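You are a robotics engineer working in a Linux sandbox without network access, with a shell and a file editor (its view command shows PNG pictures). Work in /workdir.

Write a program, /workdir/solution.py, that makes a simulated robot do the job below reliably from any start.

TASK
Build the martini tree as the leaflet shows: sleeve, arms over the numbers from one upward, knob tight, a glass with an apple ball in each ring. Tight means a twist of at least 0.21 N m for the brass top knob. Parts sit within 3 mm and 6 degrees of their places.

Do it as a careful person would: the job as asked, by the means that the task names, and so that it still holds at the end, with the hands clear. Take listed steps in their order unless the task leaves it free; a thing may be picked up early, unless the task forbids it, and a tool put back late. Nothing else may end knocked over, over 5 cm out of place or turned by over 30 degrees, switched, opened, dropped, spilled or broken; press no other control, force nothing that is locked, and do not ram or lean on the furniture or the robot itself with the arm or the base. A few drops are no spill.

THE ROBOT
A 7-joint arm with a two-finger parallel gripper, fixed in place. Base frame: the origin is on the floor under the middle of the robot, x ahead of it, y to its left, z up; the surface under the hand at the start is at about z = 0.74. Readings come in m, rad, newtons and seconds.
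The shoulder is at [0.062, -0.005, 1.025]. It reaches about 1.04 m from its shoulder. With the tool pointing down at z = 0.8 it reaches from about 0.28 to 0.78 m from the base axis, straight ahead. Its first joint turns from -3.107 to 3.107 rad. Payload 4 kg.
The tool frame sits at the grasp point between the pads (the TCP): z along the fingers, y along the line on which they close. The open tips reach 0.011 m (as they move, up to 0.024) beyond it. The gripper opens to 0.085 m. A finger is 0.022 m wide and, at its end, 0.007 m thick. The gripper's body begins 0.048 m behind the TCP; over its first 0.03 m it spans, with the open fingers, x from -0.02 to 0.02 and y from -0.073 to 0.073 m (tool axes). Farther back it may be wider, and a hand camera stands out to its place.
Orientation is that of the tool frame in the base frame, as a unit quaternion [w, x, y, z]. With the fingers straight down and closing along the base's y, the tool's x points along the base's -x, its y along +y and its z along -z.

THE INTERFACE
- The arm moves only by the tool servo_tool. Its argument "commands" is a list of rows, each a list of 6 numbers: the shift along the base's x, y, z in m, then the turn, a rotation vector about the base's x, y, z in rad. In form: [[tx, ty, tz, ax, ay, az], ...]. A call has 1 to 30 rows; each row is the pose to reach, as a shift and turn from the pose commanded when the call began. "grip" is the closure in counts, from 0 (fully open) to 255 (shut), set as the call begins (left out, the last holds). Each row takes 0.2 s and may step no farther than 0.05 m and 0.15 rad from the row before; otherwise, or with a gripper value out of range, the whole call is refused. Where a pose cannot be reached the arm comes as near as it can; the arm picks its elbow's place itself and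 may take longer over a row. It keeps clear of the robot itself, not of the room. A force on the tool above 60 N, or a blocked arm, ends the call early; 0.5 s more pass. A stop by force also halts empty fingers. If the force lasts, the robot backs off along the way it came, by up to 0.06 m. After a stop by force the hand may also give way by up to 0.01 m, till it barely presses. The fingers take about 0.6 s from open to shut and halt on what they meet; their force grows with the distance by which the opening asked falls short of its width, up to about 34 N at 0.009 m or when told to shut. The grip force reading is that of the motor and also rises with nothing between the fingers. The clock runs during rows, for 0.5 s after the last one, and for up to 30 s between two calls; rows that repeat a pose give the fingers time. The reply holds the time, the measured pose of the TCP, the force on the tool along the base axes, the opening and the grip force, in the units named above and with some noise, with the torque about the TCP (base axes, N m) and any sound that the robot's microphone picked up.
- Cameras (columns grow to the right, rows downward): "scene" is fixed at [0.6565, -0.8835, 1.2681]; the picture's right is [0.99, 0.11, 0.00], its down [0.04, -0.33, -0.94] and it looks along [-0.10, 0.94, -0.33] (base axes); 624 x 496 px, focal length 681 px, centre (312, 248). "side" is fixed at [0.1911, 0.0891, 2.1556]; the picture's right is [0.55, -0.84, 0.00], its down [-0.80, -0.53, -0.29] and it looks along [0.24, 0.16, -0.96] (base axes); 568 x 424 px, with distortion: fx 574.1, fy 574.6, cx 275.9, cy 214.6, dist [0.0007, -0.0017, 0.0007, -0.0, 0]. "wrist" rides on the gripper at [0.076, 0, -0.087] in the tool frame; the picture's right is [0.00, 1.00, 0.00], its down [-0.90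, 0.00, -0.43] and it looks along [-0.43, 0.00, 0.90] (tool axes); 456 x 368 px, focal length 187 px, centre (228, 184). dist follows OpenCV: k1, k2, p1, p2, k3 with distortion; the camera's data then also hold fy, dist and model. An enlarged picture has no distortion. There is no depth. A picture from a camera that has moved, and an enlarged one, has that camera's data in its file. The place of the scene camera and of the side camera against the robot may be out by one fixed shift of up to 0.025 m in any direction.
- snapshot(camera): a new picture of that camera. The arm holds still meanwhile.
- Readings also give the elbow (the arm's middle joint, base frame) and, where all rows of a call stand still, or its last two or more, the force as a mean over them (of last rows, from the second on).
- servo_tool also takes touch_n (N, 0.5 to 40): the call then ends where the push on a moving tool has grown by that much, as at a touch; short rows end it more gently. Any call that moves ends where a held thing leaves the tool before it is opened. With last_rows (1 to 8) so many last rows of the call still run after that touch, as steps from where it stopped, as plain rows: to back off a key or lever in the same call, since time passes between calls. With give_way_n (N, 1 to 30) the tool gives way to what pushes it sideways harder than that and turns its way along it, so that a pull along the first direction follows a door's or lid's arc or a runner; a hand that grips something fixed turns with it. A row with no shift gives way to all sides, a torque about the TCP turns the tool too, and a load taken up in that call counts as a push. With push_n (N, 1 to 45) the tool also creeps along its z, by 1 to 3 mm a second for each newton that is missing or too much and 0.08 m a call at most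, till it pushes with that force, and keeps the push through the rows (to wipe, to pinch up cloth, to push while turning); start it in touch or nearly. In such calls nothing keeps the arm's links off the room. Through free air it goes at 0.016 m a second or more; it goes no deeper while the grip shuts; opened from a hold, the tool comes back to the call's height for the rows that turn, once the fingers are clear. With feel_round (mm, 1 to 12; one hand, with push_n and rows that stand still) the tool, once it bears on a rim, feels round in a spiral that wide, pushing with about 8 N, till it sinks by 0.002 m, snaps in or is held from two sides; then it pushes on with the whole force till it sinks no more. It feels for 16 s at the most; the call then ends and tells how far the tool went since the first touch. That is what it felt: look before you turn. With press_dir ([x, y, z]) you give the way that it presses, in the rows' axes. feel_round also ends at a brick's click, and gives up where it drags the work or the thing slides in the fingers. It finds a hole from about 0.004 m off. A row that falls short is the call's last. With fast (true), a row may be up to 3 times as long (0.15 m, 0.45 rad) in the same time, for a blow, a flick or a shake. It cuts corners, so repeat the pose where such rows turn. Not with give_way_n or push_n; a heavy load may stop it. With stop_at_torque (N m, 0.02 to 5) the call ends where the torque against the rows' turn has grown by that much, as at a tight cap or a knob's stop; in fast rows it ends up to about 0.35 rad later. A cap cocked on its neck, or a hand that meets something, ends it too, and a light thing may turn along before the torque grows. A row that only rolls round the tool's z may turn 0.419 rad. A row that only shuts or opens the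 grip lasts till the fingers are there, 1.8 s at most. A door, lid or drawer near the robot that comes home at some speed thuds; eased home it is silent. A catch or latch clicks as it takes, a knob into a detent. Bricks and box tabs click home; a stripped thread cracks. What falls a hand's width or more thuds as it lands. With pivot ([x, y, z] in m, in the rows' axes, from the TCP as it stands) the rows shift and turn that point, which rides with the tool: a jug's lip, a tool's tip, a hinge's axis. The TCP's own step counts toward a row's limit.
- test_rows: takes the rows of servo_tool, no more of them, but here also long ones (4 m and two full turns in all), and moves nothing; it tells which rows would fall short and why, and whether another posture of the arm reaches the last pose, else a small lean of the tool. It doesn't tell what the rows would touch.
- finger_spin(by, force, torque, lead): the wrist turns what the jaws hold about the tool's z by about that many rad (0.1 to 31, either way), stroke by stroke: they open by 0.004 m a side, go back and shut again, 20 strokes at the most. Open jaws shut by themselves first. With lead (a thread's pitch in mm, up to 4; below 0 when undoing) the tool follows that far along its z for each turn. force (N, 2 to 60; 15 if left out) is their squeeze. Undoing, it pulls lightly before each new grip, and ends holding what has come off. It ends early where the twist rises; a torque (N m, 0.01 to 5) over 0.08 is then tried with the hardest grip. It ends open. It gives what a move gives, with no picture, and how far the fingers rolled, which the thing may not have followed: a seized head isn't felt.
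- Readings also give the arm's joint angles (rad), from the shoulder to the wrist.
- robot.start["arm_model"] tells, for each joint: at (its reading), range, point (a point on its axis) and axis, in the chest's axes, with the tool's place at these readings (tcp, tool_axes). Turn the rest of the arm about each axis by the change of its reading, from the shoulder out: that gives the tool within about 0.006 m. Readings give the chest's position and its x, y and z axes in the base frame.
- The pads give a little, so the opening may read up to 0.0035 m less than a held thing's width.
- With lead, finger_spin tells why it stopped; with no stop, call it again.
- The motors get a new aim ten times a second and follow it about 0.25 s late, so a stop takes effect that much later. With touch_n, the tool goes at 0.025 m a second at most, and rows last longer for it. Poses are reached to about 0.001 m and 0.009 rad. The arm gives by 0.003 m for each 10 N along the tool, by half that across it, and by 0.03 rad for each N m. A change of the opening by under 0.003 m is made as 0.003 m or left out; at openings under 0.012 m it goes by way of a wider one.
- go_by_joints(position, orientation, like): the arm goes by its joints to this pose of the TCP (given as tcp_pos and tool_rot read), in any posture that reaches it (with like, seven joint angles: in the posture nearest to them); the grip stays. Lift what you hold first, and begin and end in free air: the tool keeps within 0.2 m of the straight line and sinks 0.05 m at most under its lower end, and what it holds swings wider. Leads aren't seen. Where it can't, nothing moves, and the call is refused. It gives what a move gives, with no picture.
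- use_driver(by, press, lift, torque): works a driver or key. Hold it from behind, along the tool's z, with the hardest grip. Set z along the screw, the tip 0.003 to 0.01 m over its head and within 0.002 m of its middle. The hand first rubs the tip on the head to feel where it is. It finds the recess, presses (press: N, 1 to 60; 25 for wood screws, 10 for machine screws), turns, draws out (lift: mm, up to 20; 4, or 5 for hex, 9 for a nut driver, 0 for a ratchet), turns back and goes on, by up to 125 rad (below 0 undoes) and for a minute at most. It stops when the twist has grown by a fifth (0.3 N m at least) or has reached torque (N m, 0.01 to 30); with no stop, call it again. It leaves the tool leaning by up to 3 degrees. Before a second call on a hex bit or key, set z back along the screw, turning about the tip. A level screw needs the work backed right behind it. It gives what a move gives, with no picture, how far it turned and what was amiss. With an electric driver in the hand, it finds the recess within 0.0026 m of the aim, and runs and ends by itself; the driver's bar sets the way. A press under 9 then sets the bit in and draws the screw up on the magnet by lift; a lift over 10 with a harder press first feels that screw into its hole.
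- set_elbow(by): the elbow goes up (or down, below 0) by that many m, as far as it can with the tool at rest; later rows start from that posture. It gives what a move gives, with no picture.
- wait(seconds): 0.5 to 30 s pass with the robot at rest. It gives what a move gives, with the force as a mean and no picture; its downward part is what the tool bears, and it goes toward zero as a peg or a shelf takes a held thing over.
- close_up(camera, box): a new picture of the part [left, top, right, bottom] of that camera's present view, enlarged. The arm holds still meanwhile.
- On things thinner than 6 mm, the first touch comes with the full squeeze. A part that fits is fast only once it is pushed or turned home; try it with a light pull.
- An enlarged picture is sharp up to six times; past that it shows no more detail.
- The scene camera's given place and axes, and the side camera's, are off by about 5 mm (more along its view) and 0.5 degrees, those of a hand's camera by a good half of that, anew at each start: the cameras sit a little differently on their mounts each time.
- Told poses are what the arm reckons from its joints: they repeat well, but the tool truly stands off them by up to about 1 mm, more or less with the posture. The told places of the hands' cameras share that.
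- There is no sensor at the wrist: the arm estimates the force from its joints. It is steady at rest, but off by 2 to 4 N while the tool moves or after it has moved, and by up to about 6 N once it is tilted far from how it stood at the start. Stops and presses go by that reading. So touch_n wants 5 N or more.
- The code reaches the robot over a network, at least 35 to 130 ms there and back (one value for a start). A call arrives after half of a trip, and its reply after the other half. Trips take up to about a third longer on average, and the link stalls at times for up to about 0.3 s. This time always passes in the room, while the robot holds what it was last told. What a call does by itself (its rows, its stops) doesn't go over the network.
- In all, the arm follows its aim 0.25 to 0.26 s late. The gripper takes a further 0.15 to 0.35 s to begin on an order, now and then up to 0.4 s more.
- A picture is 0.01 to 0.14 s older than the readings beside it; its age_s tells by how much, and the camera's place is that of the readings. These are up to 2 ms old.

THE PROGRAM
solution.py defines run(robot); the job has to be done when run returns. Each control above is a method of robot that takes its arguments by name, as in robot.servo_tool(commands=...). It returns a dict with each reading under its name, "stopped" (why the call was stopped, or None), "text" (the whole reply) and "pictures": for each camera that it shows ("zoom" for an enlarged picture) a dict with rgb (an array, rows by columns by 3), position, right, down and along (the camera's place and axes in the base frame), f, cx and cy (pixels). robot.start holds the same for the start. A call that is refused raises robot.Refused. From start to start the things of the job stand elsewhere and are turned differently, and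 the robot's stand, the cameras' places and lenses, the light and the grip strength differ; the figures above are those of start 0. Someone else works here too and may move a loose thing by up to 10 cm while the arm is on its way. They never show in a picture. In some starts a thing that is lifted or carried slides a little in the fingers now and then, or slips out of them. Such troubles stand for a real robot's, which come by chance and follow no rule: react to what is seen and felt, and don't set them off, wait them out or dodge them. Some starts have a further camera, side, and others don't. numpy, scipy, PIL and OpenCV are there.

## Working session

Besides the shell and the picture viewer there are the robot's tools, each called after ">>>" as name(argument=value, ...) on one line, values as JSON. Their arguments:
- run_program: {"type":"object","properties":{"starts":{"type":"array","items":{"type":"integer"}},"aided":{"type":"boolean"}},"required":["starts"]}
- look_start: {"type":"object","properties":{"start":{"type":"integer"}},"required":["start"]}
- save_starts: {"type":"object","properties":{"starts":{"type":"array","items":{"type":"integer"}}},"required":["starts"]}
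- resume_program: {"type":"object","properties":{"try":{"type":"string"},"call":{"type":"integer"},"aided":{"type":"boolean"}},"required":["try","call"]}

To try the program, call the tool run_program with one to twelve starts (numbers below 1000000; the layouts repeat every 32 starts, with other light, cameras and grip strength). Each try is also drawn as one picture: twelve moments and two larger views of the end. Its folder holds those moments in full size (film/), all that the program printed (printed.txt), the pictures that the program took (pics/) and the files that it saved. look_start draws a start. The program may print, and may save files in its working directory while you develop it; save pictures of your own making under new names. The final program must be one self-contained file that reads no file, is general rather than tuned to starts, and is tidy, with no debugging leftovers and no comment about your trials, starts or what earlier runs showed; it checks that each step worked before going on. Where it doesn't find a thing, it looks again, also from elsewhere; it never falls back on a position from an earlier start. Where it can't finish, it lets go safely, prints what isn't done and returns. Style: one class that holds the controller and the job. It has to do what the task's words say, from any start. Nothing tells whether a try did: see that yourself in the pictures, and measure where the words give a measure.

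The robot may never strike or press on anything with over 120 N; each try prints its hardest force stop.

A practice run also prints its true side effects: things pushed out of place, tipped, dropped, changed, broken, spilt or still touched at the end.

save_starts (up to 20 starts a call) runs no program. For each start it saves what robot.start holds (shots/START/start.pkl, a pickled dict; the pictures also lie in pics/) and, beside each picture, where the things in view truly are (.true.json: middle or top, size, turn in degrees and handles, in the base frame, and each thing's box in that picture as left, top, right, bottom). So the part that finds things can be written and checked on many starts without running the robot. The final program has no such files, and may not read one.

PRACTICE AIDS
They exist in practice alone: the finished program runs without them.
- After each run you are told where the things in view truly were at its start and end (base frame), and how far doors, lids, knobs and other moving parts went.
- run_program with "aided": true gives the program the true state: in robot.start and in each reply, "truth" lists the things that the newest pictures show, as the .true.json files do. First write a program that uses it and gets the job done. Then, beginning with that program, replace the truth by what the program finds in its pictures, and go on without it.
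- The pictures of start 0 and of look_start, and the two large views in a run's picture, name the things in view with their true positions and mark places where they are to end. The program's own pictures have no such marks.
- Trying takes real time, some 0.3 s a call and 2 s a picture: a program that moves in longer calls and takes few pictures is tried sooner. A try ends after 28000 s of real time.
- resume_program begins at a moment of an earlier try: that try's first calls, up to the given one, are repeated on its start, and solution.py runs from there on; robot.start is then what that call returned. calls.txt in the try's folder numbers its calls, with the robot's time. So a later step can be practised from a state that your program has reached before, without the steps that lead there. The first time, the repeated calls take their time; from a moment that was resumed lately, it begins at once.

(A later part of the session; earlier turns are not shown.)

```bash
cd /workdir; ls -la . dev runs
```

```text
.:
total 36
drwxr-xr-x  7 agent agent 4096 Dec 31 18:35 .
drwxr-xr-x 22 root  root  4096 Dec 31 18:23 ..
drwxr-xr-x  3 agent agent 4096 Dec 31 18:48 dev
drwxr-xr-x  2 agent agent 4096 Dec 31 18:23 pics
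drwxr-xr-x  7 agent agent 4096 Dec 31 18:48 runs
drwxr-xr-x 34 agent agent 4096 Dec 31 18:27 shots
-rw-r--r--  1 agent agent 1869 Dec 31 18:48 solution.py
drwxr-xr-x  3 agent agent 4096 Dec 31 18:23 start0

dev:
total 27592
drwxr-xr-x 3 agent agent    4096 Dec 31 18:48 .
drwxr-xr-x 7 agent agent    4096 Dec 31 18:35 ..
drwxr-xr-x 2 agent agent    4096 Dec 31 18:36 __pycache__
-rw-r--r-- 1 agent agent    1869 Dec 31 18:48 collect.py
-rw-r--r-- 1 agent agent     216 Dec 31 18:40 d.npy
-rw-r--r-- 1 agent agent    1191 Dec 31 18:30 e1.py
-rw-r--r-- 1 agent agent    1418 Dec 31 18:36 e2.py
-rw-r--r-- 1 agent agent    4541 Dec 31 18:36 explib.py
-rw-r--r-- 1 agent agent    1625 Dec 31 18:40 g1.py
-rw-r--r-- 1 agent agent    1833 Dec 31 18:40 g2.py
-rw-r--r-- 1 agent agent    1783 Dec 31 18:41 g3.py
-rw-r--r-- 1 agent agent    2445 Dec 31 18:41 g4.py
-rw-r--r-- 1 agent agent    4400 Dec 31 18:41 geo.py
-rw-r--r-- 1 agent agent 4242186 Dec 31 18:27 m_scene0.png
-rw-r--r-- 1 agent agent 4075795 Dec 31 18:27 m_scene1.png
-rw-r--r-- 1 agent agent 4196382 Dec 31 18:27 m_side0.png
-rw-r--r-- 1 agent agent 4118904 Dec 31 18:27 m_side1.png
-rw-r--r-- 1 agent agent 4246982 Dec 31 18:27 m_wrist0.png
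-rw-r--r-- 1 agent agent 4200697 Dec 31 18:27 m_wrist1.png
-rw-r--r-- 1 agent agent     891 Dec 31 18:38 mont.py
-rw-r--r-- 1 agent agent     820 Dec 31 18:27 montage.py
-rw-r--r-- 1 agent agent   15348 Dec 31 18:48 p1_head.py
-rw-r--r-- 1 agent agent   11140 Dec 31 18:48 p3_move.py
-rw-r--r-- 1 agent agent    1777 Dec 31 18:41 par.pkl
-rw-r--r-- 1 agent agent 1630892 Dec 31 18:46 t.png
-rw-r--r-- 1 agent agent 1415360 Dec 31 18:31 t2.png
-rw-r--r-- 1 agent agent    1042 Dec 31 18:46 t_hand.py
-rw-r--r-- 1 agent agent     895 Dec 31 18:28 truths.py

runs:
total 28
drwxr-xr-x 7 agent agent 4096 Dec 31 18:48 .
drwxr-xr-x 7 agent agent 4096 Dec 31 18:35 ..
drwxr-xr-x 4 agent agent 4096 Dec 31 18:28 003_start3
drwxr-xr-x 4 agent agent 4096 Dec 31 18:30 004_start3
drwxr-xr-x 4 agent agent 4096 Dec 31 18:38 005_start3
drwxr-xr-x 4 agent agent 4096 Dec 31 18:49 006_start20
drwxr-xr-x 4 agent agent 4096 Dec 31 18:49 006_start3
```

```bash
cd /workdir/dev; cat p1_head.py
```

```text
"""Builds the martini tree: sleeve, five arms, knob, five glasses and five apple balls.

Everything is found with the hand camera by fitting the parts' outlines to its pictures.  Grips and
routes are planned against what was seen, and every step is looked at before the next one begins.
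Lengths are in metres, poses are 4 x 4 matrices in the base frame.
"""
from functools import lru_cache
from itertools import product
from types import SimpleNamespace as Record

import cv2
import numpy as np
from numpy.linalg import inv, norm
from scipy import ndimage
from scipy.spatial import ConvexHull, cKDTree
from scipy.spatial.transform import Rotation

DEG = np.pi / 180
UP = np.array([0.0, 0.0, 1.0])

# The room and the kit.  A part's origin is the middle of its underside (a ball's is its centre).
TABLE, BOARD = 0.740, 0.008
DISC, SHOULDER, ROD_TOP, ROD_FLAT, BORE_FLAT = 0.0145, 0.2205, 0.237, 0.0069, 0.00723
SLEEVE, HUB, HUB_RADIUS = 0.070, 0.028, 0.014
RING_AT, RING_INNER, RING_OUTER, RING_TOP, BAR = 0.085, 0.0205, 0.0245, 0.008, 0.0045
RIM, RIM_RADIUS, GLASS_WAIST, BALL, BALL_SEAT = 0.085, 0.028, 0.073, 0.011, 0.0635
PITCH_MM, TIGHT = 1.25, 0.21
KIT = {"sleeve": 1, "arm": 5, "knob": 1, "glass": 5, "ball": 5}
PROFILES = {  # (radius, height) of the turned shapes
    "base": [(0.075, 0), (0.075, DISC - 0.0007)],
    "sleeve": [(HUB_RADIUS, 0), (HUB_RADIUS, SLEEVE)],
    "arm": [(HUB_RADIUS, 0), (HUB_RADIUS, HUB)],
    "knob": [(0.012, 0), (0.012, 0.013), (0.015, 0.016), (0.015, 0.028), (0.007, 0.0335), (0, 0.035)],
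    "glass": [(0.019, 0), (0.019, 0.002), (0.005, 0.005), (0.003, 0.009), (0.003, 0.045), (RIM_RADIUS, RIM)],
    "ball": [(BALL * np.cos(a), BALL * np.sin(a)) for a in np.linspace(-np.pi / 2, np.pi / 2, 9)],
}
MIDDLE = {"base": (0, 0, DISC), "sleeve": (0, 0, SLEEVE / 2), "arm": (0.0475, 0, 0.008),
          "knob": (0, 0, 0.018), "glass": (0, 0, 0.05), "ball": (0, 0, 0)}


class Mishap(Exception):
    """A step did not go as planned; it is worth another try."""


# ---------------------------------------------------------------------------------------- geometry

def pose(origin=(0, 0, 0), axes=None):
    result = np.eye(4)
    result[:3, 3] = origin
    if axes is not None:
        result[:3, :3] = axes
    return result


def turn(axis, angle):
    """Pose or poses turned about the axis "x", "y" or "z"."""
    i, j = {"x": (1, 2), "y": (2, 0), "z": (0, 1)}[axis]
    result = np.zeros(np.shape(angle) + (4, 4)) + np.eye(4)
    result[..., i, i] = result[..., j, j] = np.cos(angle)
    result[..., j, i] = np.sin(angle)
    result[..., i, j] = -np.sin(angle)
    return result


def shifted(start, shift=(0, 0, 0), twist=(0, 0, 0), about=None):
    """The pose after a shift and a turn about a point (its origin unless given), in base axes."""
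    about = start[:3, 3] if about is None else about
    return pose(about + shift, Rotation.from_rotvec(twist).as_matrix()) @ pose(-about) @ start


def difference(start, end):
    """Shift and rotation vector that lead from one pose to the other."""
    return np.r_[end[:3, 3] - start[:3, 3], Rotation.from_matrix(end[:3, :3] @ start[:3, :3].T).as_rotvec()]


def carry(frame, points):
    return np.asarray(points) @ frame[:3, :3].T + frame[:3, 3]


def unit(vectors):
    return vectors / (norm(vectors, axis=-1, keepdims=True) + 1e-12)


def heading(angle):
    return np.stack([np.cos(angle), np.sin(angle), np.zeros_like(angle)], -1)


# ------------------------------------------------------------------------------------------ shapes

def circle(radius, height, x=0.0, gap=0.0):
    """Points and tangents, side by side, round a level circle."""
    angles = np.linspace(gap, 2 * np.pi - gap, int(np.clip(radius * 3500, 16, 120)), endpoint=False)
    return np.c_[radius * heading(angles) + (x, 0, height), heading(angles + np.pi / 2)]


def line(start, end, step=0.0018):
    start, end = np.array(start, float), np.array(end, float)
    count = int(np.clip(norm(end - start) / step, 2, 40))
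    share = (np.arange(count)[:, None] + 0.75) / (count + 0.5)
    return np.c_[start + share * (end - start), np.tile(unit(end - start), (count, 1))]


def corners(flat, height):
    """Corners of the pentagon that has a flat towards x."""
    return heading((36 + 72 * np.arange(5)) * DEG) * flat / np.cos(36 * DEG) + height * UP


def pentagon(flat, height):
    points = corners(flat, height)
    return np.vstack([line(points[i - 1], points[i], 0.0012) for i in range(5)])


def flanks(profile, eye):
    """The lines along which the eye grazes a turned shape."""
    lines = [np.zeros((0, 6))]
    for (r0, z0), (r1, z1) in zip(profile, profile[1:]):
        cosine = (r0 + (r1 - r0) / (z1 - z0) * (eye[2] - z0)) / (norm(eye[:2]) + 1e-9)
        if abs(cosine) < 0.95 and z1 - z0 > 0.0025:
            for side in (-1, 1):
                out = heading(np.arctan2(eye[1], eye[0]) + side * np.arccos(cosine))
                lines.append(line(r0 * out + z0 * UP, r1 * out + z1 * UP))
    return np.vstack(lines)


def solid(kind, points, skin=0.0002):
    """Whether points in a part's frame lie in it, deeper than the skin."""
    x, y, z = np.moveaxis(points, -1, 0)
    radii, heights = np.transpose(PROFILES[kind])
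    radius = np.hypot(x, y)
    inside = (radius < np.interp(z, heights, radii) - skin) & (z > heights[0] + skin) & (z < heights[-1] - skin)
    if kind == "arm":
        ring = np.hypot(x - RING_AT, y)
        flat = (abs(y) < BAR - skin) & (x > 0) & (x < RING_AT - RING_INNER - skin)
        flat |= (ring > RING_INNER + skin) & (ring < RING_OUTER - skin)
        inside |= flat & (z > skin) & (z < RING_TOP - skin)
    if kind == "base":
        across = radius * np.cos((np.arctan2(y, x) + 36 * DEG) % (72 * DEG) - 36 * DEG)
        inside |= (z > 0) & np.where(z < SHOULDER - skin, across < ROD_FLAT - skin,
                                     (radius < 0.004 - skin) & (z < ROD_TOP - 0.001))
    return inside


def outline(kind, eye):
    """Points and tangents on the edges of a part that an eye at this place in its frame sees."""
    profile = PROFILES[kind]
    if kind == "ball":
        facing = Rotation.align_vectors(eye, UP)[0].as_matrix()
        rim = circle(BALL * np.sqrt(1 - (BALL / norm(eye)) ** 2), BALL ** 2 / norm(eye))
        return np.c_[rim[:, :3] @ facing.T, rim[:, 3:] @ facing.T]
    if kind == "glass":
        rims = [circle(RIM_RADIUS, RIM), circle(0.0264, RIM)[::2], circle(0.019, 0.001)[::2]]
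        return np.vstack(rims + [flanks(profile[3:], eye)])
    edges = [flanks(profile, eye)] + [circle(*corner) for corner in profile[:4]]
    if kind in ("sleeve", "arm"):
        edges += [pentagon(BORE_FLAT, height) for _, height in profile]
    if kind == "knob":
        edges.append(circle(0.0043, 0))
    if kind == "arm":
        for height in (0, RING_TOP):
            edges += [circle(radius, height, RING_AT, 0.3)[::2] for radius in (RING_INNER, RING_OUTER)]
            edges += [line((0.015, y, height), (0.06, y, height)) for y in (-BAR, BAR)]
    if kind == "base":
        edges += [pentagon(ROD_FLAT, SHOULDER), circle(0.003, ROD_TOP)]
        edges += [line(top - 0.06 * UP, top, 0.003) for top in corners(ROD_FLAT, SHOULDER)]
        for angle in 72 * DEG * np.arange(5):
            marks = carry(turn("z", angle), [(x, y, DISC) for y in (-0.00095, 0.00095) for x in (0.0193, 0.0407)])
            edges += [line(*marks[:2]), line(*marks[2:])]
    edges = np.vstack(edges)
    steps = np.r_[np.linspace(0.0006, 0.03, 24), np.linspace(0.036, 0.24 if kind == "base" else 0.08, 16)]
    rays = edges[:, None, :3] + steps[:, None] * unit(eye - edges[:, :3])[:, None]
    return edges[~solid(kind, rays).any(1)]


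@lru_cache(maxsize=None)
def sketch(kind, x, y, z):
    """A fixed number of outline points for an eye in the rounded direction x, y, z."""
    edges = outline(kind, 0.45 * unit(np.array([x, y, z + 0.01])) + MIDDLE[kind])
    return edges[np.linspace(0, len(edges) - 1, 64).astype(int)]


@lru_cache(maxsize=None)
def cloud(kind):
    """Points on the surface of a part, for the planning of moves."""
    profile = np.array(PROFILES[kind])
    if kind == "base":
        profile = np.r_[profile, [(0.0085, DISC), (0.0085, SHOULDER), (0.004, SHOULDER), (0.004, ROD_TOP)]]
    if kind in ("sleeve", "arm"):
        profile = np.r_[profile, [(0.008, profile[-1, 1])]]
    length = np.r_[0, np.cumsum(norm(np.diff(profile, axis=0), axis=1))]
    along = np.union1d(length, np.arange(0, length[-1], 0.006))
    points = [circle(*(np.interp(s, length, column) for column in profile.T))[::3, :3] for s in along]
    if kind == "arm":
        for height in (0, RING_TOP):
            points.append(circle(RING_OUTER, height, RING_AT)[::2, :3])
            points += [line((0.012, y, height), (0.062, y, height), 0.003)[:, :3] for y in (-BAR, BAR)]
    return np.vstack(points)


# -------------------------------------------------------------------------------- the hand and arm

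OPEN = 0.085
POINT_DOWN = turn("y", np.pi)
SHOULDER_AT, LINKS = np.array([0.06, 0.0, 1.025]), (0.4208, 0.3144, 0.3095)
JOINT_LIMITS = np.array([3.054, 2.199, 3.054, 2.53, 3.054, 2.042, 3.054])
SWIVELS = np.array([0, -15, 15, -30, 30, -50, 50] * 2) * DEG


def fingertip(opening):
    """How far the fingers reach beyond the TCP."""
    return np.sqrt(0.0571 ** 2 - (opening / 2 - 0.0048) ** 2) - 0.0325


def hand_blocks(opening):
    """The hand as rows of x0, x1, y0, y1, z0, z1 and corner radius, in the tool frame with y mirrored."""
    y, tip = opening / 2, fingertip(opening)
    return np.array([
        (-0.011, 0.011, y, y + 0.008, tip - 0.038, tip, 0),                    # pad
        (-0.009, 0.009, y, y + 0.014, tip - 0.040, tip - 0.012, 0),            # back of the finger
        (-0.0195, 0.0195, y + 0.001, y + 0.016, tip - 0.058, tip - 0.040, 0),  # inner knuckle
        (-0.015, 0.015, y + 0.012, y + 0.033, tip - 0.060, tip - 0.038, 0),    # outer knuckle
        (-0.02, 0.02, -0.01, min(y + 0.047, 0.075), -0.100, -0.048, 0),        # palm and links
        (-0.0375, 0.0375, -0.0375, 0.0375, -0.250, -0.088, 0.0375),            # housing
        (-0.048, 0.048, -0.048, 0.048, -0.360, -0.250, 0.048),                 # wrist
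        (-0.053, -0.029, -0.016, 0.016, -0.123, -0.085, 0),                    # connector box
        (0.060, 0.096, -0.016, 0.016, -0.122, -0.089, 0),                      # camera
        (0.030, 0.070, -0.010, 0.010, -0.140, -0.108, 0),                      # its bracket
        (0.030, 0.075, -0.047, 0.047, -0.170, -0.142, 0),                      # the arm's sensor head
    ])


def hand_distance(points, opening):
    """Distance to the hand of points given in the tool frame."""
    blocks = hand_blocks(opening)
    low, high, rounding = blocks[:, 0:6:2], blocks[:, 1:6:2], blocks[:, 6]
    mirrored = np.c_[points[:, 0], abs(points[:, 1]), points[:, 2]][:, None]
    x, y, z = np.moveaxis(np.maximum(low - mirrored, mirrored - high), -1, 0)
    across = np.hypot(np.maximum(x + rounding, 0), np.maximum(y + rounding, 0)) - rounding
    return np.hypot(np.maximum(across, 0), np.maximum(z, 0)).min(1)


def behind_hand(eye, points, opening, margin):
    """Whether the fingers or the palm hide these points from the eye; all in the tool frame."""
    blocks = hand_blocks(opening)[:5]
    low, high = blocks[:, 0:6:2] - margin, blocks[:, 1:6:2] + margin
    hidden = np.zeros(len(points), bool)
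    for mirror in ((1, 1, 1), (1, -1, 1)):
        rays = ((points - eye) * mirror + 1e-9)[:, None]
        first, second = (low - eye * mirror) / rays, (high - eye * mirror) / rays
        enters, leaves = np.minimum(first, second).max(2), np.maximum(first, second).min(2)
        hidden |= ((enters < leaves) & (enters < 1) & (leaves > 0)).any(1)
    return hidden


def forward(joints):
    """Elbow, wrist centre and tool pose for joint angles."""
    q = np.moveaxis(np.asarray(joints), -1, 0)
    elbow = pose(SHOULDER_AT) @ turn("z", q[0]) @ turn("y", q[1]) @ pose(LINKS[0] * UP)
    wrist = elbow @ turn("z", -q[2]) @ turn("y", q[3]) @ pose(LINKS[1] * UP)
    tool = wrist @ turn("z", -q[4]) @ turn("y", q[5]) @ turn("z", np.pi - q[6]) @ pose(LINKS[2] * UP)
    return elbow[..., :3, 3], wrist[..., :3, 3], tool


def inverse(tools):
    """Joint angles for tool poses: one set for each swivel of the elbow and each flip of the wrist."""
    tools = np.asarray(tools)[..., None, :, :]
    upper, lower, hand = LINKS
    wrist = tools[..., :3, 3] - hand * tools[..., :3, 2] - SHOULDER_AT
    span, out = np.clip(norm(wrist, axis=-1, keepdims=True), 0.15, upper + lower - 1e-5), unit(wrist)
    up = unit(UP - out * out[..., 2:])
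    along = (span ** 2 + upper ** 2 - lower ** 2) / (2 * span)
    bulge = np.cos(SWIVELS)[:, None] * up + np.sin(SWIVELS)[:, None] * np.cross(out, up)
    elbow = along * out + np.sqrt(upper ** 2 - along ** 2) * bulge
    q1, q2 = np.arctan2(elbow[..., 1], elbow[..., 0]), np.arccos(np.clip(elbow[..., 2] / upper, -1, 1))
    axes = turn("z", q1) @ turn("y", q2)
    forearm = np.einsum("...ji,...j->...i", axes[..., :3, :3], unit(span * out - elbow))
    q3, q4 = -np.arctan2(forearm[..., 1], forearm[..., 0]), np.arccos(np.clip(forearm[..., 2], -1, 1))
    rest = np.swapaxes(axes @ turn("z", -q3) @ turn("y", q4), -1, -2) @ tools @ turn("z", np.pi)
    flip = np.repeat([1, -1], len(SWIVELS) // 2)
    q5 = -np.arctan2(flip * rest[..., 1, 2], flip * rest[..., 0, 2])
    q7 = -np.arctan2(flip * rest[..., 2, 1], -flip * rest[..., 2, 0])
    return np.stack([q1, q2, q3, q4, q5, flip * np.arccos(np.clip(rest[..., 2, 2], -1, 1)), q7], -1)


def postures(paths, current):
    """For each path of tool poses: the best joint angles along it and their cost (inf: out of reach)."""
    q = inverse(paths)
    room = JOINT_LIMITS - abs(q)
    room[..., 3] = np.minimum(room[..., 3], q[..., 3] - 0.1)
    room[..., 5] = np.minimum(room[..., 5], abs(q[..., 5]) - 0.1)
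    room = room.min(1)
    cost = 0.6 * abs(SWIVELS) + 3 * np.maximum(0.45 - room, 0).sum(-1) + 0.06 * abs(q[:, 0] - current).sum(-1)
    cost += 0.4 * (q[:, 0, :, 5] < 0)
    cost[(room.min(-1) < 0.12) | (abs(np.diff(q, axis=1)) > 1.2).any((1, 3))] = np.inf
    best, index = cost.argmin(1), np.arange(len(q))
    return q[index, :, best], cost[index, best]


# ---------------------------------------------------------------------------------------- pictures

def project(view, points):
    """Column and row of points in a view."""
    local = (points - view.camera[:3, 3]) @ view.camera[:3, :3]
    return view.focal * local[..., :2] / np.maximum(local[..., 2:], 1e-3) + view.centre


def in_sight(view, points, border=3, margin=0.001):
    """Whether points are in the picture and not behind the hand."""
    pixels = project(view, points)
    seen = ((pixels > border) & (pixels < np.array(view.image.shape[1::-1]) - 1 - border)).all(1)
    local = inv(view.tool)
    seen[seen] = ~behind_hand(carry(local, view.camera[:3, 3]), carry(local, points[seen]), view.opening, margin)
    return seen


def sample(image, pixels):
    """Interpolated values of an image at an array of columns and rows."""
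    flat = pixels.reshape(len(pixels), -1, 2).astype(np.float32)
    values = cv2.remap(image, flat[..., 0], flat[..., 1], cv2.INTER_LINEAR, borderMode=cv2.BORDER_REPLICATE)
    return values.reshape(pixels.shape[:-1] + image.shape[2:])
```

```bash
cd /workdir/dev; cat p3_move.py; cat collect.py; cat dbg.py 2>/dev/null
```

```text
class MartiniTreeBuilder:
    """The controller and the job."""

    def __init__(self, robot):
        self.robot = robot
        self.read(robot.start)
        self.lens = robot.start["pictures"]["wrist"]
        self.told_mount = inv(self.tool) @ self.told_camera(self.lens)
        self.mount_error = np.eye(4)
        self.base = None
        self.things = []
        self.held = None
        self.boards = []
        self.fixtures = np.zeros((0, 3))
        self.floor = TABLE + 0.3  # all below counts as taken until the table has been surveyed
        self.random = np.random.default_rng(0)

    # ------------------------------------------------------------------------------------- moving

    def read(self, reply):
        """Takes over the readings of a reply and tells why the call was stopped, if it was."""
        self.reply = reply
        self.tool = pose(reply["tcp_pos"], Rotation.from_quat(np.roll(reply["tool_rot"], -1)).as_matrix())
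        self.joints = np.array(reply["joint angles"])
        self.opening = reply["gripper_width"]
        return reply["stopped"]

    def slide(self, target, step=0.02, rest=1, **options):
        """Moves the tool straight to a pose."""
        change = difference(self.tool, target)
        count = int(np.clip(np.ceil(max(norm(change[:3]) / step, norm(change[3:]) / 0.08)), 1, 30 - rest))
        shares = np.r_[np.arange(1, count + 1) / count, np.ones(rest)]
        return self.read(self.robot.servo_tool(commands=np.outer(shares, change).tolist(), **options))

    def set_opening(self, width):
        counts = int(np.clip(round((0.0851 - width) / 0.000333), 0, 255))
        self.read(self.robot.servo_tool(commands=[[0.0] * 6], grip=counts))

    def obstacles(self, *ignored):
        """A search tree over the points of all that is known to stand about."""
        things = [thing for thing in [self.base] + self.things
                  if thing and thing is not self.held and not any(thing is other for other in ignored)]
        points = [carry(thing.pose, cloud(thing.kind)) for thing in things]
        return cKDTree(np.vstack(points + [self.fixtures, SHOULDER_AT]))

    def ground(self, points):
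        """Height of the table or the board under points."""
        heights = np.full(len(points), TABLE)
        for board in self.boards:
            heights[(abs(carry(inv(board.pose), points)[:, :2]) < board.half).all(1)] = TABLE + BOARD
        return heights

    def clearance(self, tools, opening, obstacles, load=None, enough=0.04):
        """The least distance from the hand, and from a load given in its frame, to the surroundings."""
        blocks = hand_blocks(opening)
        extremes = np.array([(x, side * y, z) for block in blocks for x, y, z, side in
                             product(block[0:2], block[3:4], block[4:6], (-1, 1))])
        low, high = extremes.min(0) - enough, extremes.max(0) + enough
        least = enough
        for tool in tools:
            outermost = carry(tool, extremes)
            least = min(least, (outermost[:, 2] - np.maximum(self.floor, self.ground(outermost))).min())
            points = carry(inv(tool), obstacles.data)
            points = points[((points > low) & (points < high)).all(1)]
            if len(points):
                least = min(least, hand_distance(points, opening).min())
            if load is not None:
                points = carry(tool, load)
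                least = min(least, obstacles.query(points, distance_upper_bound=enough)[0].min(),
                            (points[:, 2] - self.ground(points)).min())
            if least <= 0:
                break
        return least

    def arm_is_clear(self, joints, obstacles):
        """Whether the forearm keeps away from the surroundings."""
        elbow, wrist, _ = forward(joints)
        points = np.linspace(elbow, wrist, 6).reshape(-1, 3)
        return (points[:, 2].min() > TABLE + 0.075
                and obstacles.query(points, distance_upper_bound=0.08)[0].min() > 0.075)

    def travel(self, tool, joints):
        """Takes the arm to a tool pose and posture by joint moves that keep clear of everything."""
        obstacles = self.obstacles()
        load = carry(self.held.grip, cloud(self.held.kind)) if self.held else None
        ends = forward([self.joints, joints])[2]
        margins = [0.8 * self.clearance([end], self.opening, obstacles, load) for end in ends]

        def free(first, second):
            q = np.linspace(first, second, 3 + int((abs(second - first) @ [8, 8, 6, 6, 4, 4, 2]) * 4))
            tools = forward(q)[2]
            places = tools[:, :3, 3]
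            off_line = norm(places - np.linspace(places[0], places[-1], len(q)), axis=1).max()
            if off_line > 0.17 or places[:, 2].min() < min(places[[0, -1], 2]) - 0.04:
                return False
            needed = np.min([margin + 0.25 * norm(places - end[:3, 3], axis=1)
                             for margin, end in zip(margins, ends)], 0).clip(None, 0.03)
            order = np.argsort(places[:, 2])
            return self.arm_is_clear(q, obstacles) and all(
                self.clearance([tools[i]], self.opening, obstacles, load) >= needed[i] for i in order)

        for stops in self.routes(self.joints, joints):
            if all(free(first, second) for first, second in zip(stops, stops[1:])):
                break
        else:
            raise Mishap("found no free route")
        for q, target in zip(stops[1:], list(forward(stops)[2][1:-1]) + [tool]):
            orientation = np.roll(Rotation.from_matrix(target[:3, :3]).as_quat(), 1)
            try:
                reply = self.robot.go_by_joints(position=target[:3, 3].tolist(),
                                                orientation=orientation.tolist(), like=q.tolist())
            except self.robot.Refused as refusal:
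                raise Mishap(f"a move was refused: {refusal}") from refusal
            if self.read(reply):
                raise Mishap(f"a move was stopped: {reply['stopped']}")

    def routes(self, start, goal):
        """Lists of postures from start to goal, the simple and low ones first."""
        def raised(q, height):
            wrist = forward(q)[1] + height * UP - SHOULDER_AT
            wrist *= min(1, 0.71 / norm(wrist))
            tool = shifted(forward(q)[2], wrist + SHOULDER_AT - forward(q)[1])
            options = inverse(tool).clip(0.1 - JOINT_LIMITS, JOINT_LIMITS - 0.1)
            return options[abs(options - q).sum(1).argmin()]

        yield [start, goal]
        for height in (0.0, 0.06, 0.12, 0.2, 0.3):
            yield [start, raised((start + goal) / 2, height), goal]
            if height:
                first, last = raised(start, height), raised(goal, height)
                yield [start, first, goal]
                yield [start, last, goal]
                yield [start, first, last, goal]
                yield [start, first, raised((first + last) / 2, 0.03), last, goal]
        for _ in range(40):
            first, last = (raised(q, self.random.uniform(0.03, 0.3)) for q in (start, goal))
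            between = np.linspace(first, last, 4)[1:3] + self.random.normal(0, 0.2, (2, 7))
            yield [start, first, *(raised(q, 0.05) for q in between), last, goal]

    # ------------------------------------------------------------------------------------ looking

    @staticmethod
    def told_camera(picture):
        axes = np.column_stack([picture["right"], picture["down"], picture["along"]])
        return pose(picture["position"], Rotation.from_matrix(axes).as_matrix())

    def make_view(self, picture):
        image = picture["rgb"].astype(np.float32)
        told = self.told_camera(picture)
        return Record(image=image, told=told, camera=told @ self.mount_error, focal=picture["f"],
                      centre=np.array([picture["cx"], picture["cy"]]) - 0.5, tool=self.tool, opening=self.opening)

    def enlarge(self, box):
        return self.robot.close_up(camera="wrist", box=[int(round(edge)) for edge in box])["pictures"]["zoom"]

    def close_up(self, points, border=0.01):
        """An enlarged view that holds these points and a border round them."""
        size = np.array(self.lens["rgb"].shape[1::-1])
        eye = Record(camera=self.tool @ self.told_mount @ self.mount_error, focal=self.lens["f"], centre=size / 2)
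        pixels = project(eye, points).clip(0, size)
        border = border * eye.focal / norm(points - eye.camera[:3, 3], axis=1).min()
        extent = size * np.clip(((np.ptp(pixels, axis=0) + 2 * border) / size).max(), 1 / 6, 1)
        corner = ((pixels.min(0) + pixels.max(0) - extent) / 2).clip(0, size - extent)
        return self.make_view(self.enlarge(np.r_[corner, corner + extent]))

    def panorama(self, zoom=3):
        """One large view, put together from enlarged pictures of all that the fingers leave free."""
        height, width = self.lens["rgb"].shape[:2]
        rows = int(np.ceil(0.6 * zoom))
        image = np.zeros((rows * height - zoom, zoom * width, 3), np.uint8)
        whole = {"f": zoom * self.lens["f"], "cx": zoom * self.lens["cx"], "cy": zoom * self.lens["cy"]}
        for column, row in product(range(zoom), range(rows)):
            tile = self.enlarge(np.array([column, row, column + 1, row + 1]) * [width, height, width, height] / zoom)
            scale = whole["f"] / tile["f"]
            warp = np.array([[scale, 0, whole["cx"] - 0.5 - scale * (tile["cx"] - 0.5)],
                             [0, scale, whole["cy"] - 0.5 - scale * (tile["cy"] - 0.5)]])
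            part = cv2.warpAffine(tile["rgb"], warp, image.shape[1::-1], flags=cv2.INTER_CUBIC,
                                  borderMode=cv2.BORDER_REPLICATE)
            image[row * height:, column * width:] = part[row * height:, column * width:]
        return self.make_view({**tile, **whole, "rgb": image})

    def go_to_see(self, point, offset, across=None):
        """Aims the camera at a point from about this offset, its rows running along `across` if given."""
        inward = unit((SHOULDER_AT - point) * (1, 1, 0))
        tools, costs = [], []
        for pull, scale, roll in product((0, 0.15, 0.3, 0.5, 0.75, 1), (1, 1.2, 1.5), np.arange(12) * 30 * DEG):
            eye = point + scale * norm(offset) * unit(unit(offset) + pull * inward)
            ray = unit(point - eye)
            right = unit(np.cross(np.cross(ray, heading(roll)), ray))
            camera = pose(eye, np.column_stack([right, np.cross(ray, right), ray])) @ turn("x", -18 * DEG)
            tools.append(camera @ inv(self.told_mount))
            costs.append(3 * pull + 3 * (scale - 1) + (0 if across is None else 3 - 3 * (right @ across) ** 2))
        joints, effort = postures(np.array(tools)[:, None], self.joints)
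        obstacles = self.obstacles()
        for i in np.argsort(effort + costs):
            if np.isinf(effort[i]):
                break
            if self.clearance([tools[i]], self.opening, obstacles) > 0.025 and self.arm_is_clear(joints[i], obstacles):
                return self.travel(tools[i], joints[i, 0])
        raise Mishap("found no place to look from")
import sys,pickle,time
src=open('/workdir/dev/p1_head.py').read()+open('/workdir/dev/p3_move.py').read()
exec(compile(src,'tree','exec'))
def dump(v,name):
    d=dict(vars(v)); d['image']=cv2.imencode('.png',v.image.astype(np.uint8))[1]; pickle.dump(d,open(name+'.pkl','wb'))
def run(robot):
    t0=time.time()
    b=MartiniTreeBuilder(robot); T=robot.start['truth']
    b.slide(shifted(b.tool,(0,0,max(0,1.12-b.tool[2,3]))))
    for i,az in enumerate((-25,25,75)):
        h=heading(np.array(az*DEG))
        b.go_to_see(0.58*h+TABLE*UP,-0.22*h+0.55*UP,np.cross(UP,h)); dump(b.panorama(2),f'over{i}')
    base=np.array([t['centre'] for t in T if 'base' in t['name']][0])*(1,1,0)+TABLE*UP
    A=np.median([t['centre'] for t in T if 'arm' in t['name']],0); G=np.mean([t['centre'] for t in T if 'ball' in t['name'] or 'glass' in t['name']],0)
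    u=unit((A-G)*(1,1,0)); n=np.cross(u,UP); n*=np.sign(n@base)
    k=0
    for s,d,back in [(0.33,0,0.2),(0,0,0.2),(-0.33,0.02,0.2),(-0.40,0.08,0.03),(-0.15,0.05,0.03),(0.15,0.02,0.03),(0.38,0.02,0.03)]:
        b.go_to_see(base+s*u+d*n,-back*n+0.46*UP,u); dump(b.panorama(3),f'surv{k}'); k+=1
    pts=carry(pose(base),cloud('base'))
    for i,a in enumerate((-100,0,100)):
        h=carry(turn('z',a*DEG),-n)
        b.go_to_see(base+0.05*UP,0.12*h+0.4*UP,np.cross(UP,h)); b.read(robot.wait(seconds=0.5)); dump(b.close_up(pts),f'cal{i}')
        if i==1:
            for j,w in enumerate((0.085,0.056,0.028)):
                if j: b.set_opening(w)
                y=b.opening/2; tip=fingertip(b.opening)
                for side in ((-1,1) if j<2 else (0,)):
                    P=[(x,yy,z) for x in (-.011,.011) for z in (tip,tip-.038) for yy in ((side*y,) if side else (-y,y))]
                    dump(b.close_up(carry(b.tool,P),0.006),f'fin{j}_{side+1}')
            b.set_opening(0.085)
    print(round(time.time()-t0))
```

```bash
cd /workdir; cat runs/006_start3/calls.txt; tail -20 runs/006_start3/printed.txt; ls runs/006_start3 runs/006_start3/*/; cat runs/005_start3/calls.txt | head -40
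```

```text
1 1.4 s servo_tool
2 16.8 s go_by_joints
3 16.8 s close_up
4 16.9 s close_up
5 17.0 s close_up
6 17.0 s close_up
7 19.4 s go_by_joints
8 19.5 s close_up
9 19.6 s close_up
10 19.6 s close_up
11 19.7 s close_up
12 22.1 s go_by_joints
13 25.7 s go_by_joints
14 31.4 s go_by_joints
           ~~~~~~~~~~~~^^
Refused: it found no way there; nothing moved

The above exception was the direct cause of the following exception:

Traceback (most recent call last):
  File "solution.py", line 12, in run
    b.go_to_see(0.58*h+TABLE*UP,-0.22*h+0.55*UP,np.cross(UP,h)); dump(b.panorama(2),f'over{i}')
    ~~~~~~~~~~~^^^^^^^^^^^^^^^^^^^^^^^^^^^^^^^^^^^^^^^^^^^^^^^^
  File "tree", line 520, in go_to_see
  File "tree", line 434, in travel
<run_path>.Mishap: a move was refused: it found no way there; nothing moved
runs/006_start3:
calls.txt
film
film.png
over0.pkl
over1.pkl
pics
printed.txt
solution.py

runs/006_start3/film/:
00_0s.png
01_0s.png
02_17s.png
03_17s.png
04_17s.png
05_22s.png
06_22s.png
07_31s.png
08_31s.png
09_31s.png
10_31s.png
11_31s.png

runs/006_start3/pics/:
000_scene.json
000_scene.png
000_side.json
000_side.png
000_wrist.json
000_wrist.png
004_zoom.json
004_zoom.png
005_zoom.json
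005_zoom.png
006_zoom.json
006_zoom.png
007_zoom.json
007_zoom.png
009_zoom.json
009_zoom.png
010_zoom.json
010_zoom.png
011_zoom.json
011_zoom.png
012_zoom.json
012_zoom.png
1 1.0 s servo_tool
2 14.9 s go_by_joints
3 17.4 s servo_tool
4 17.5 s close_up
5 17.5 s snapshot
6 18.6 s wait
7 20.7 s servo_tool
8 22.9 s go_by_joints
9 25.2 s servo_tool
10 25.3 s close_up
11 26.4 s wait
12 28.3 s servo_tool
13 40.6 s go_by_joints
14 43.0 s servo_tool
15 43.0 s close_up
16 44.1 s wait
17 46.0 s servo_tool
18 50.9 s go_by_joints
19 53.3 s servo_tool
20 53.3 s close_up
21 54.4 s wait
22 56.3 s servo_tool
23 67.8 s go_by_joints
24 70.3 s servo_tool
25 70.3 s close_up
26 70.4 s snapshot
27 71.5 s wait
28 73.6 s servo_tool
29 74.5 s servo_tool
30 76.7 s go_by_joints
31 78.8 s servo_tool
32 78.9 s close_up
33 78.9 s snapshot
34 80.0 s wait
35 81.7 s servo_tool
36 84.6 s go_by_joints
37 87.0 s servo_tool
38 87.0 s close_up
39 88.0 s wait
40 90.0 s servo_tool
```

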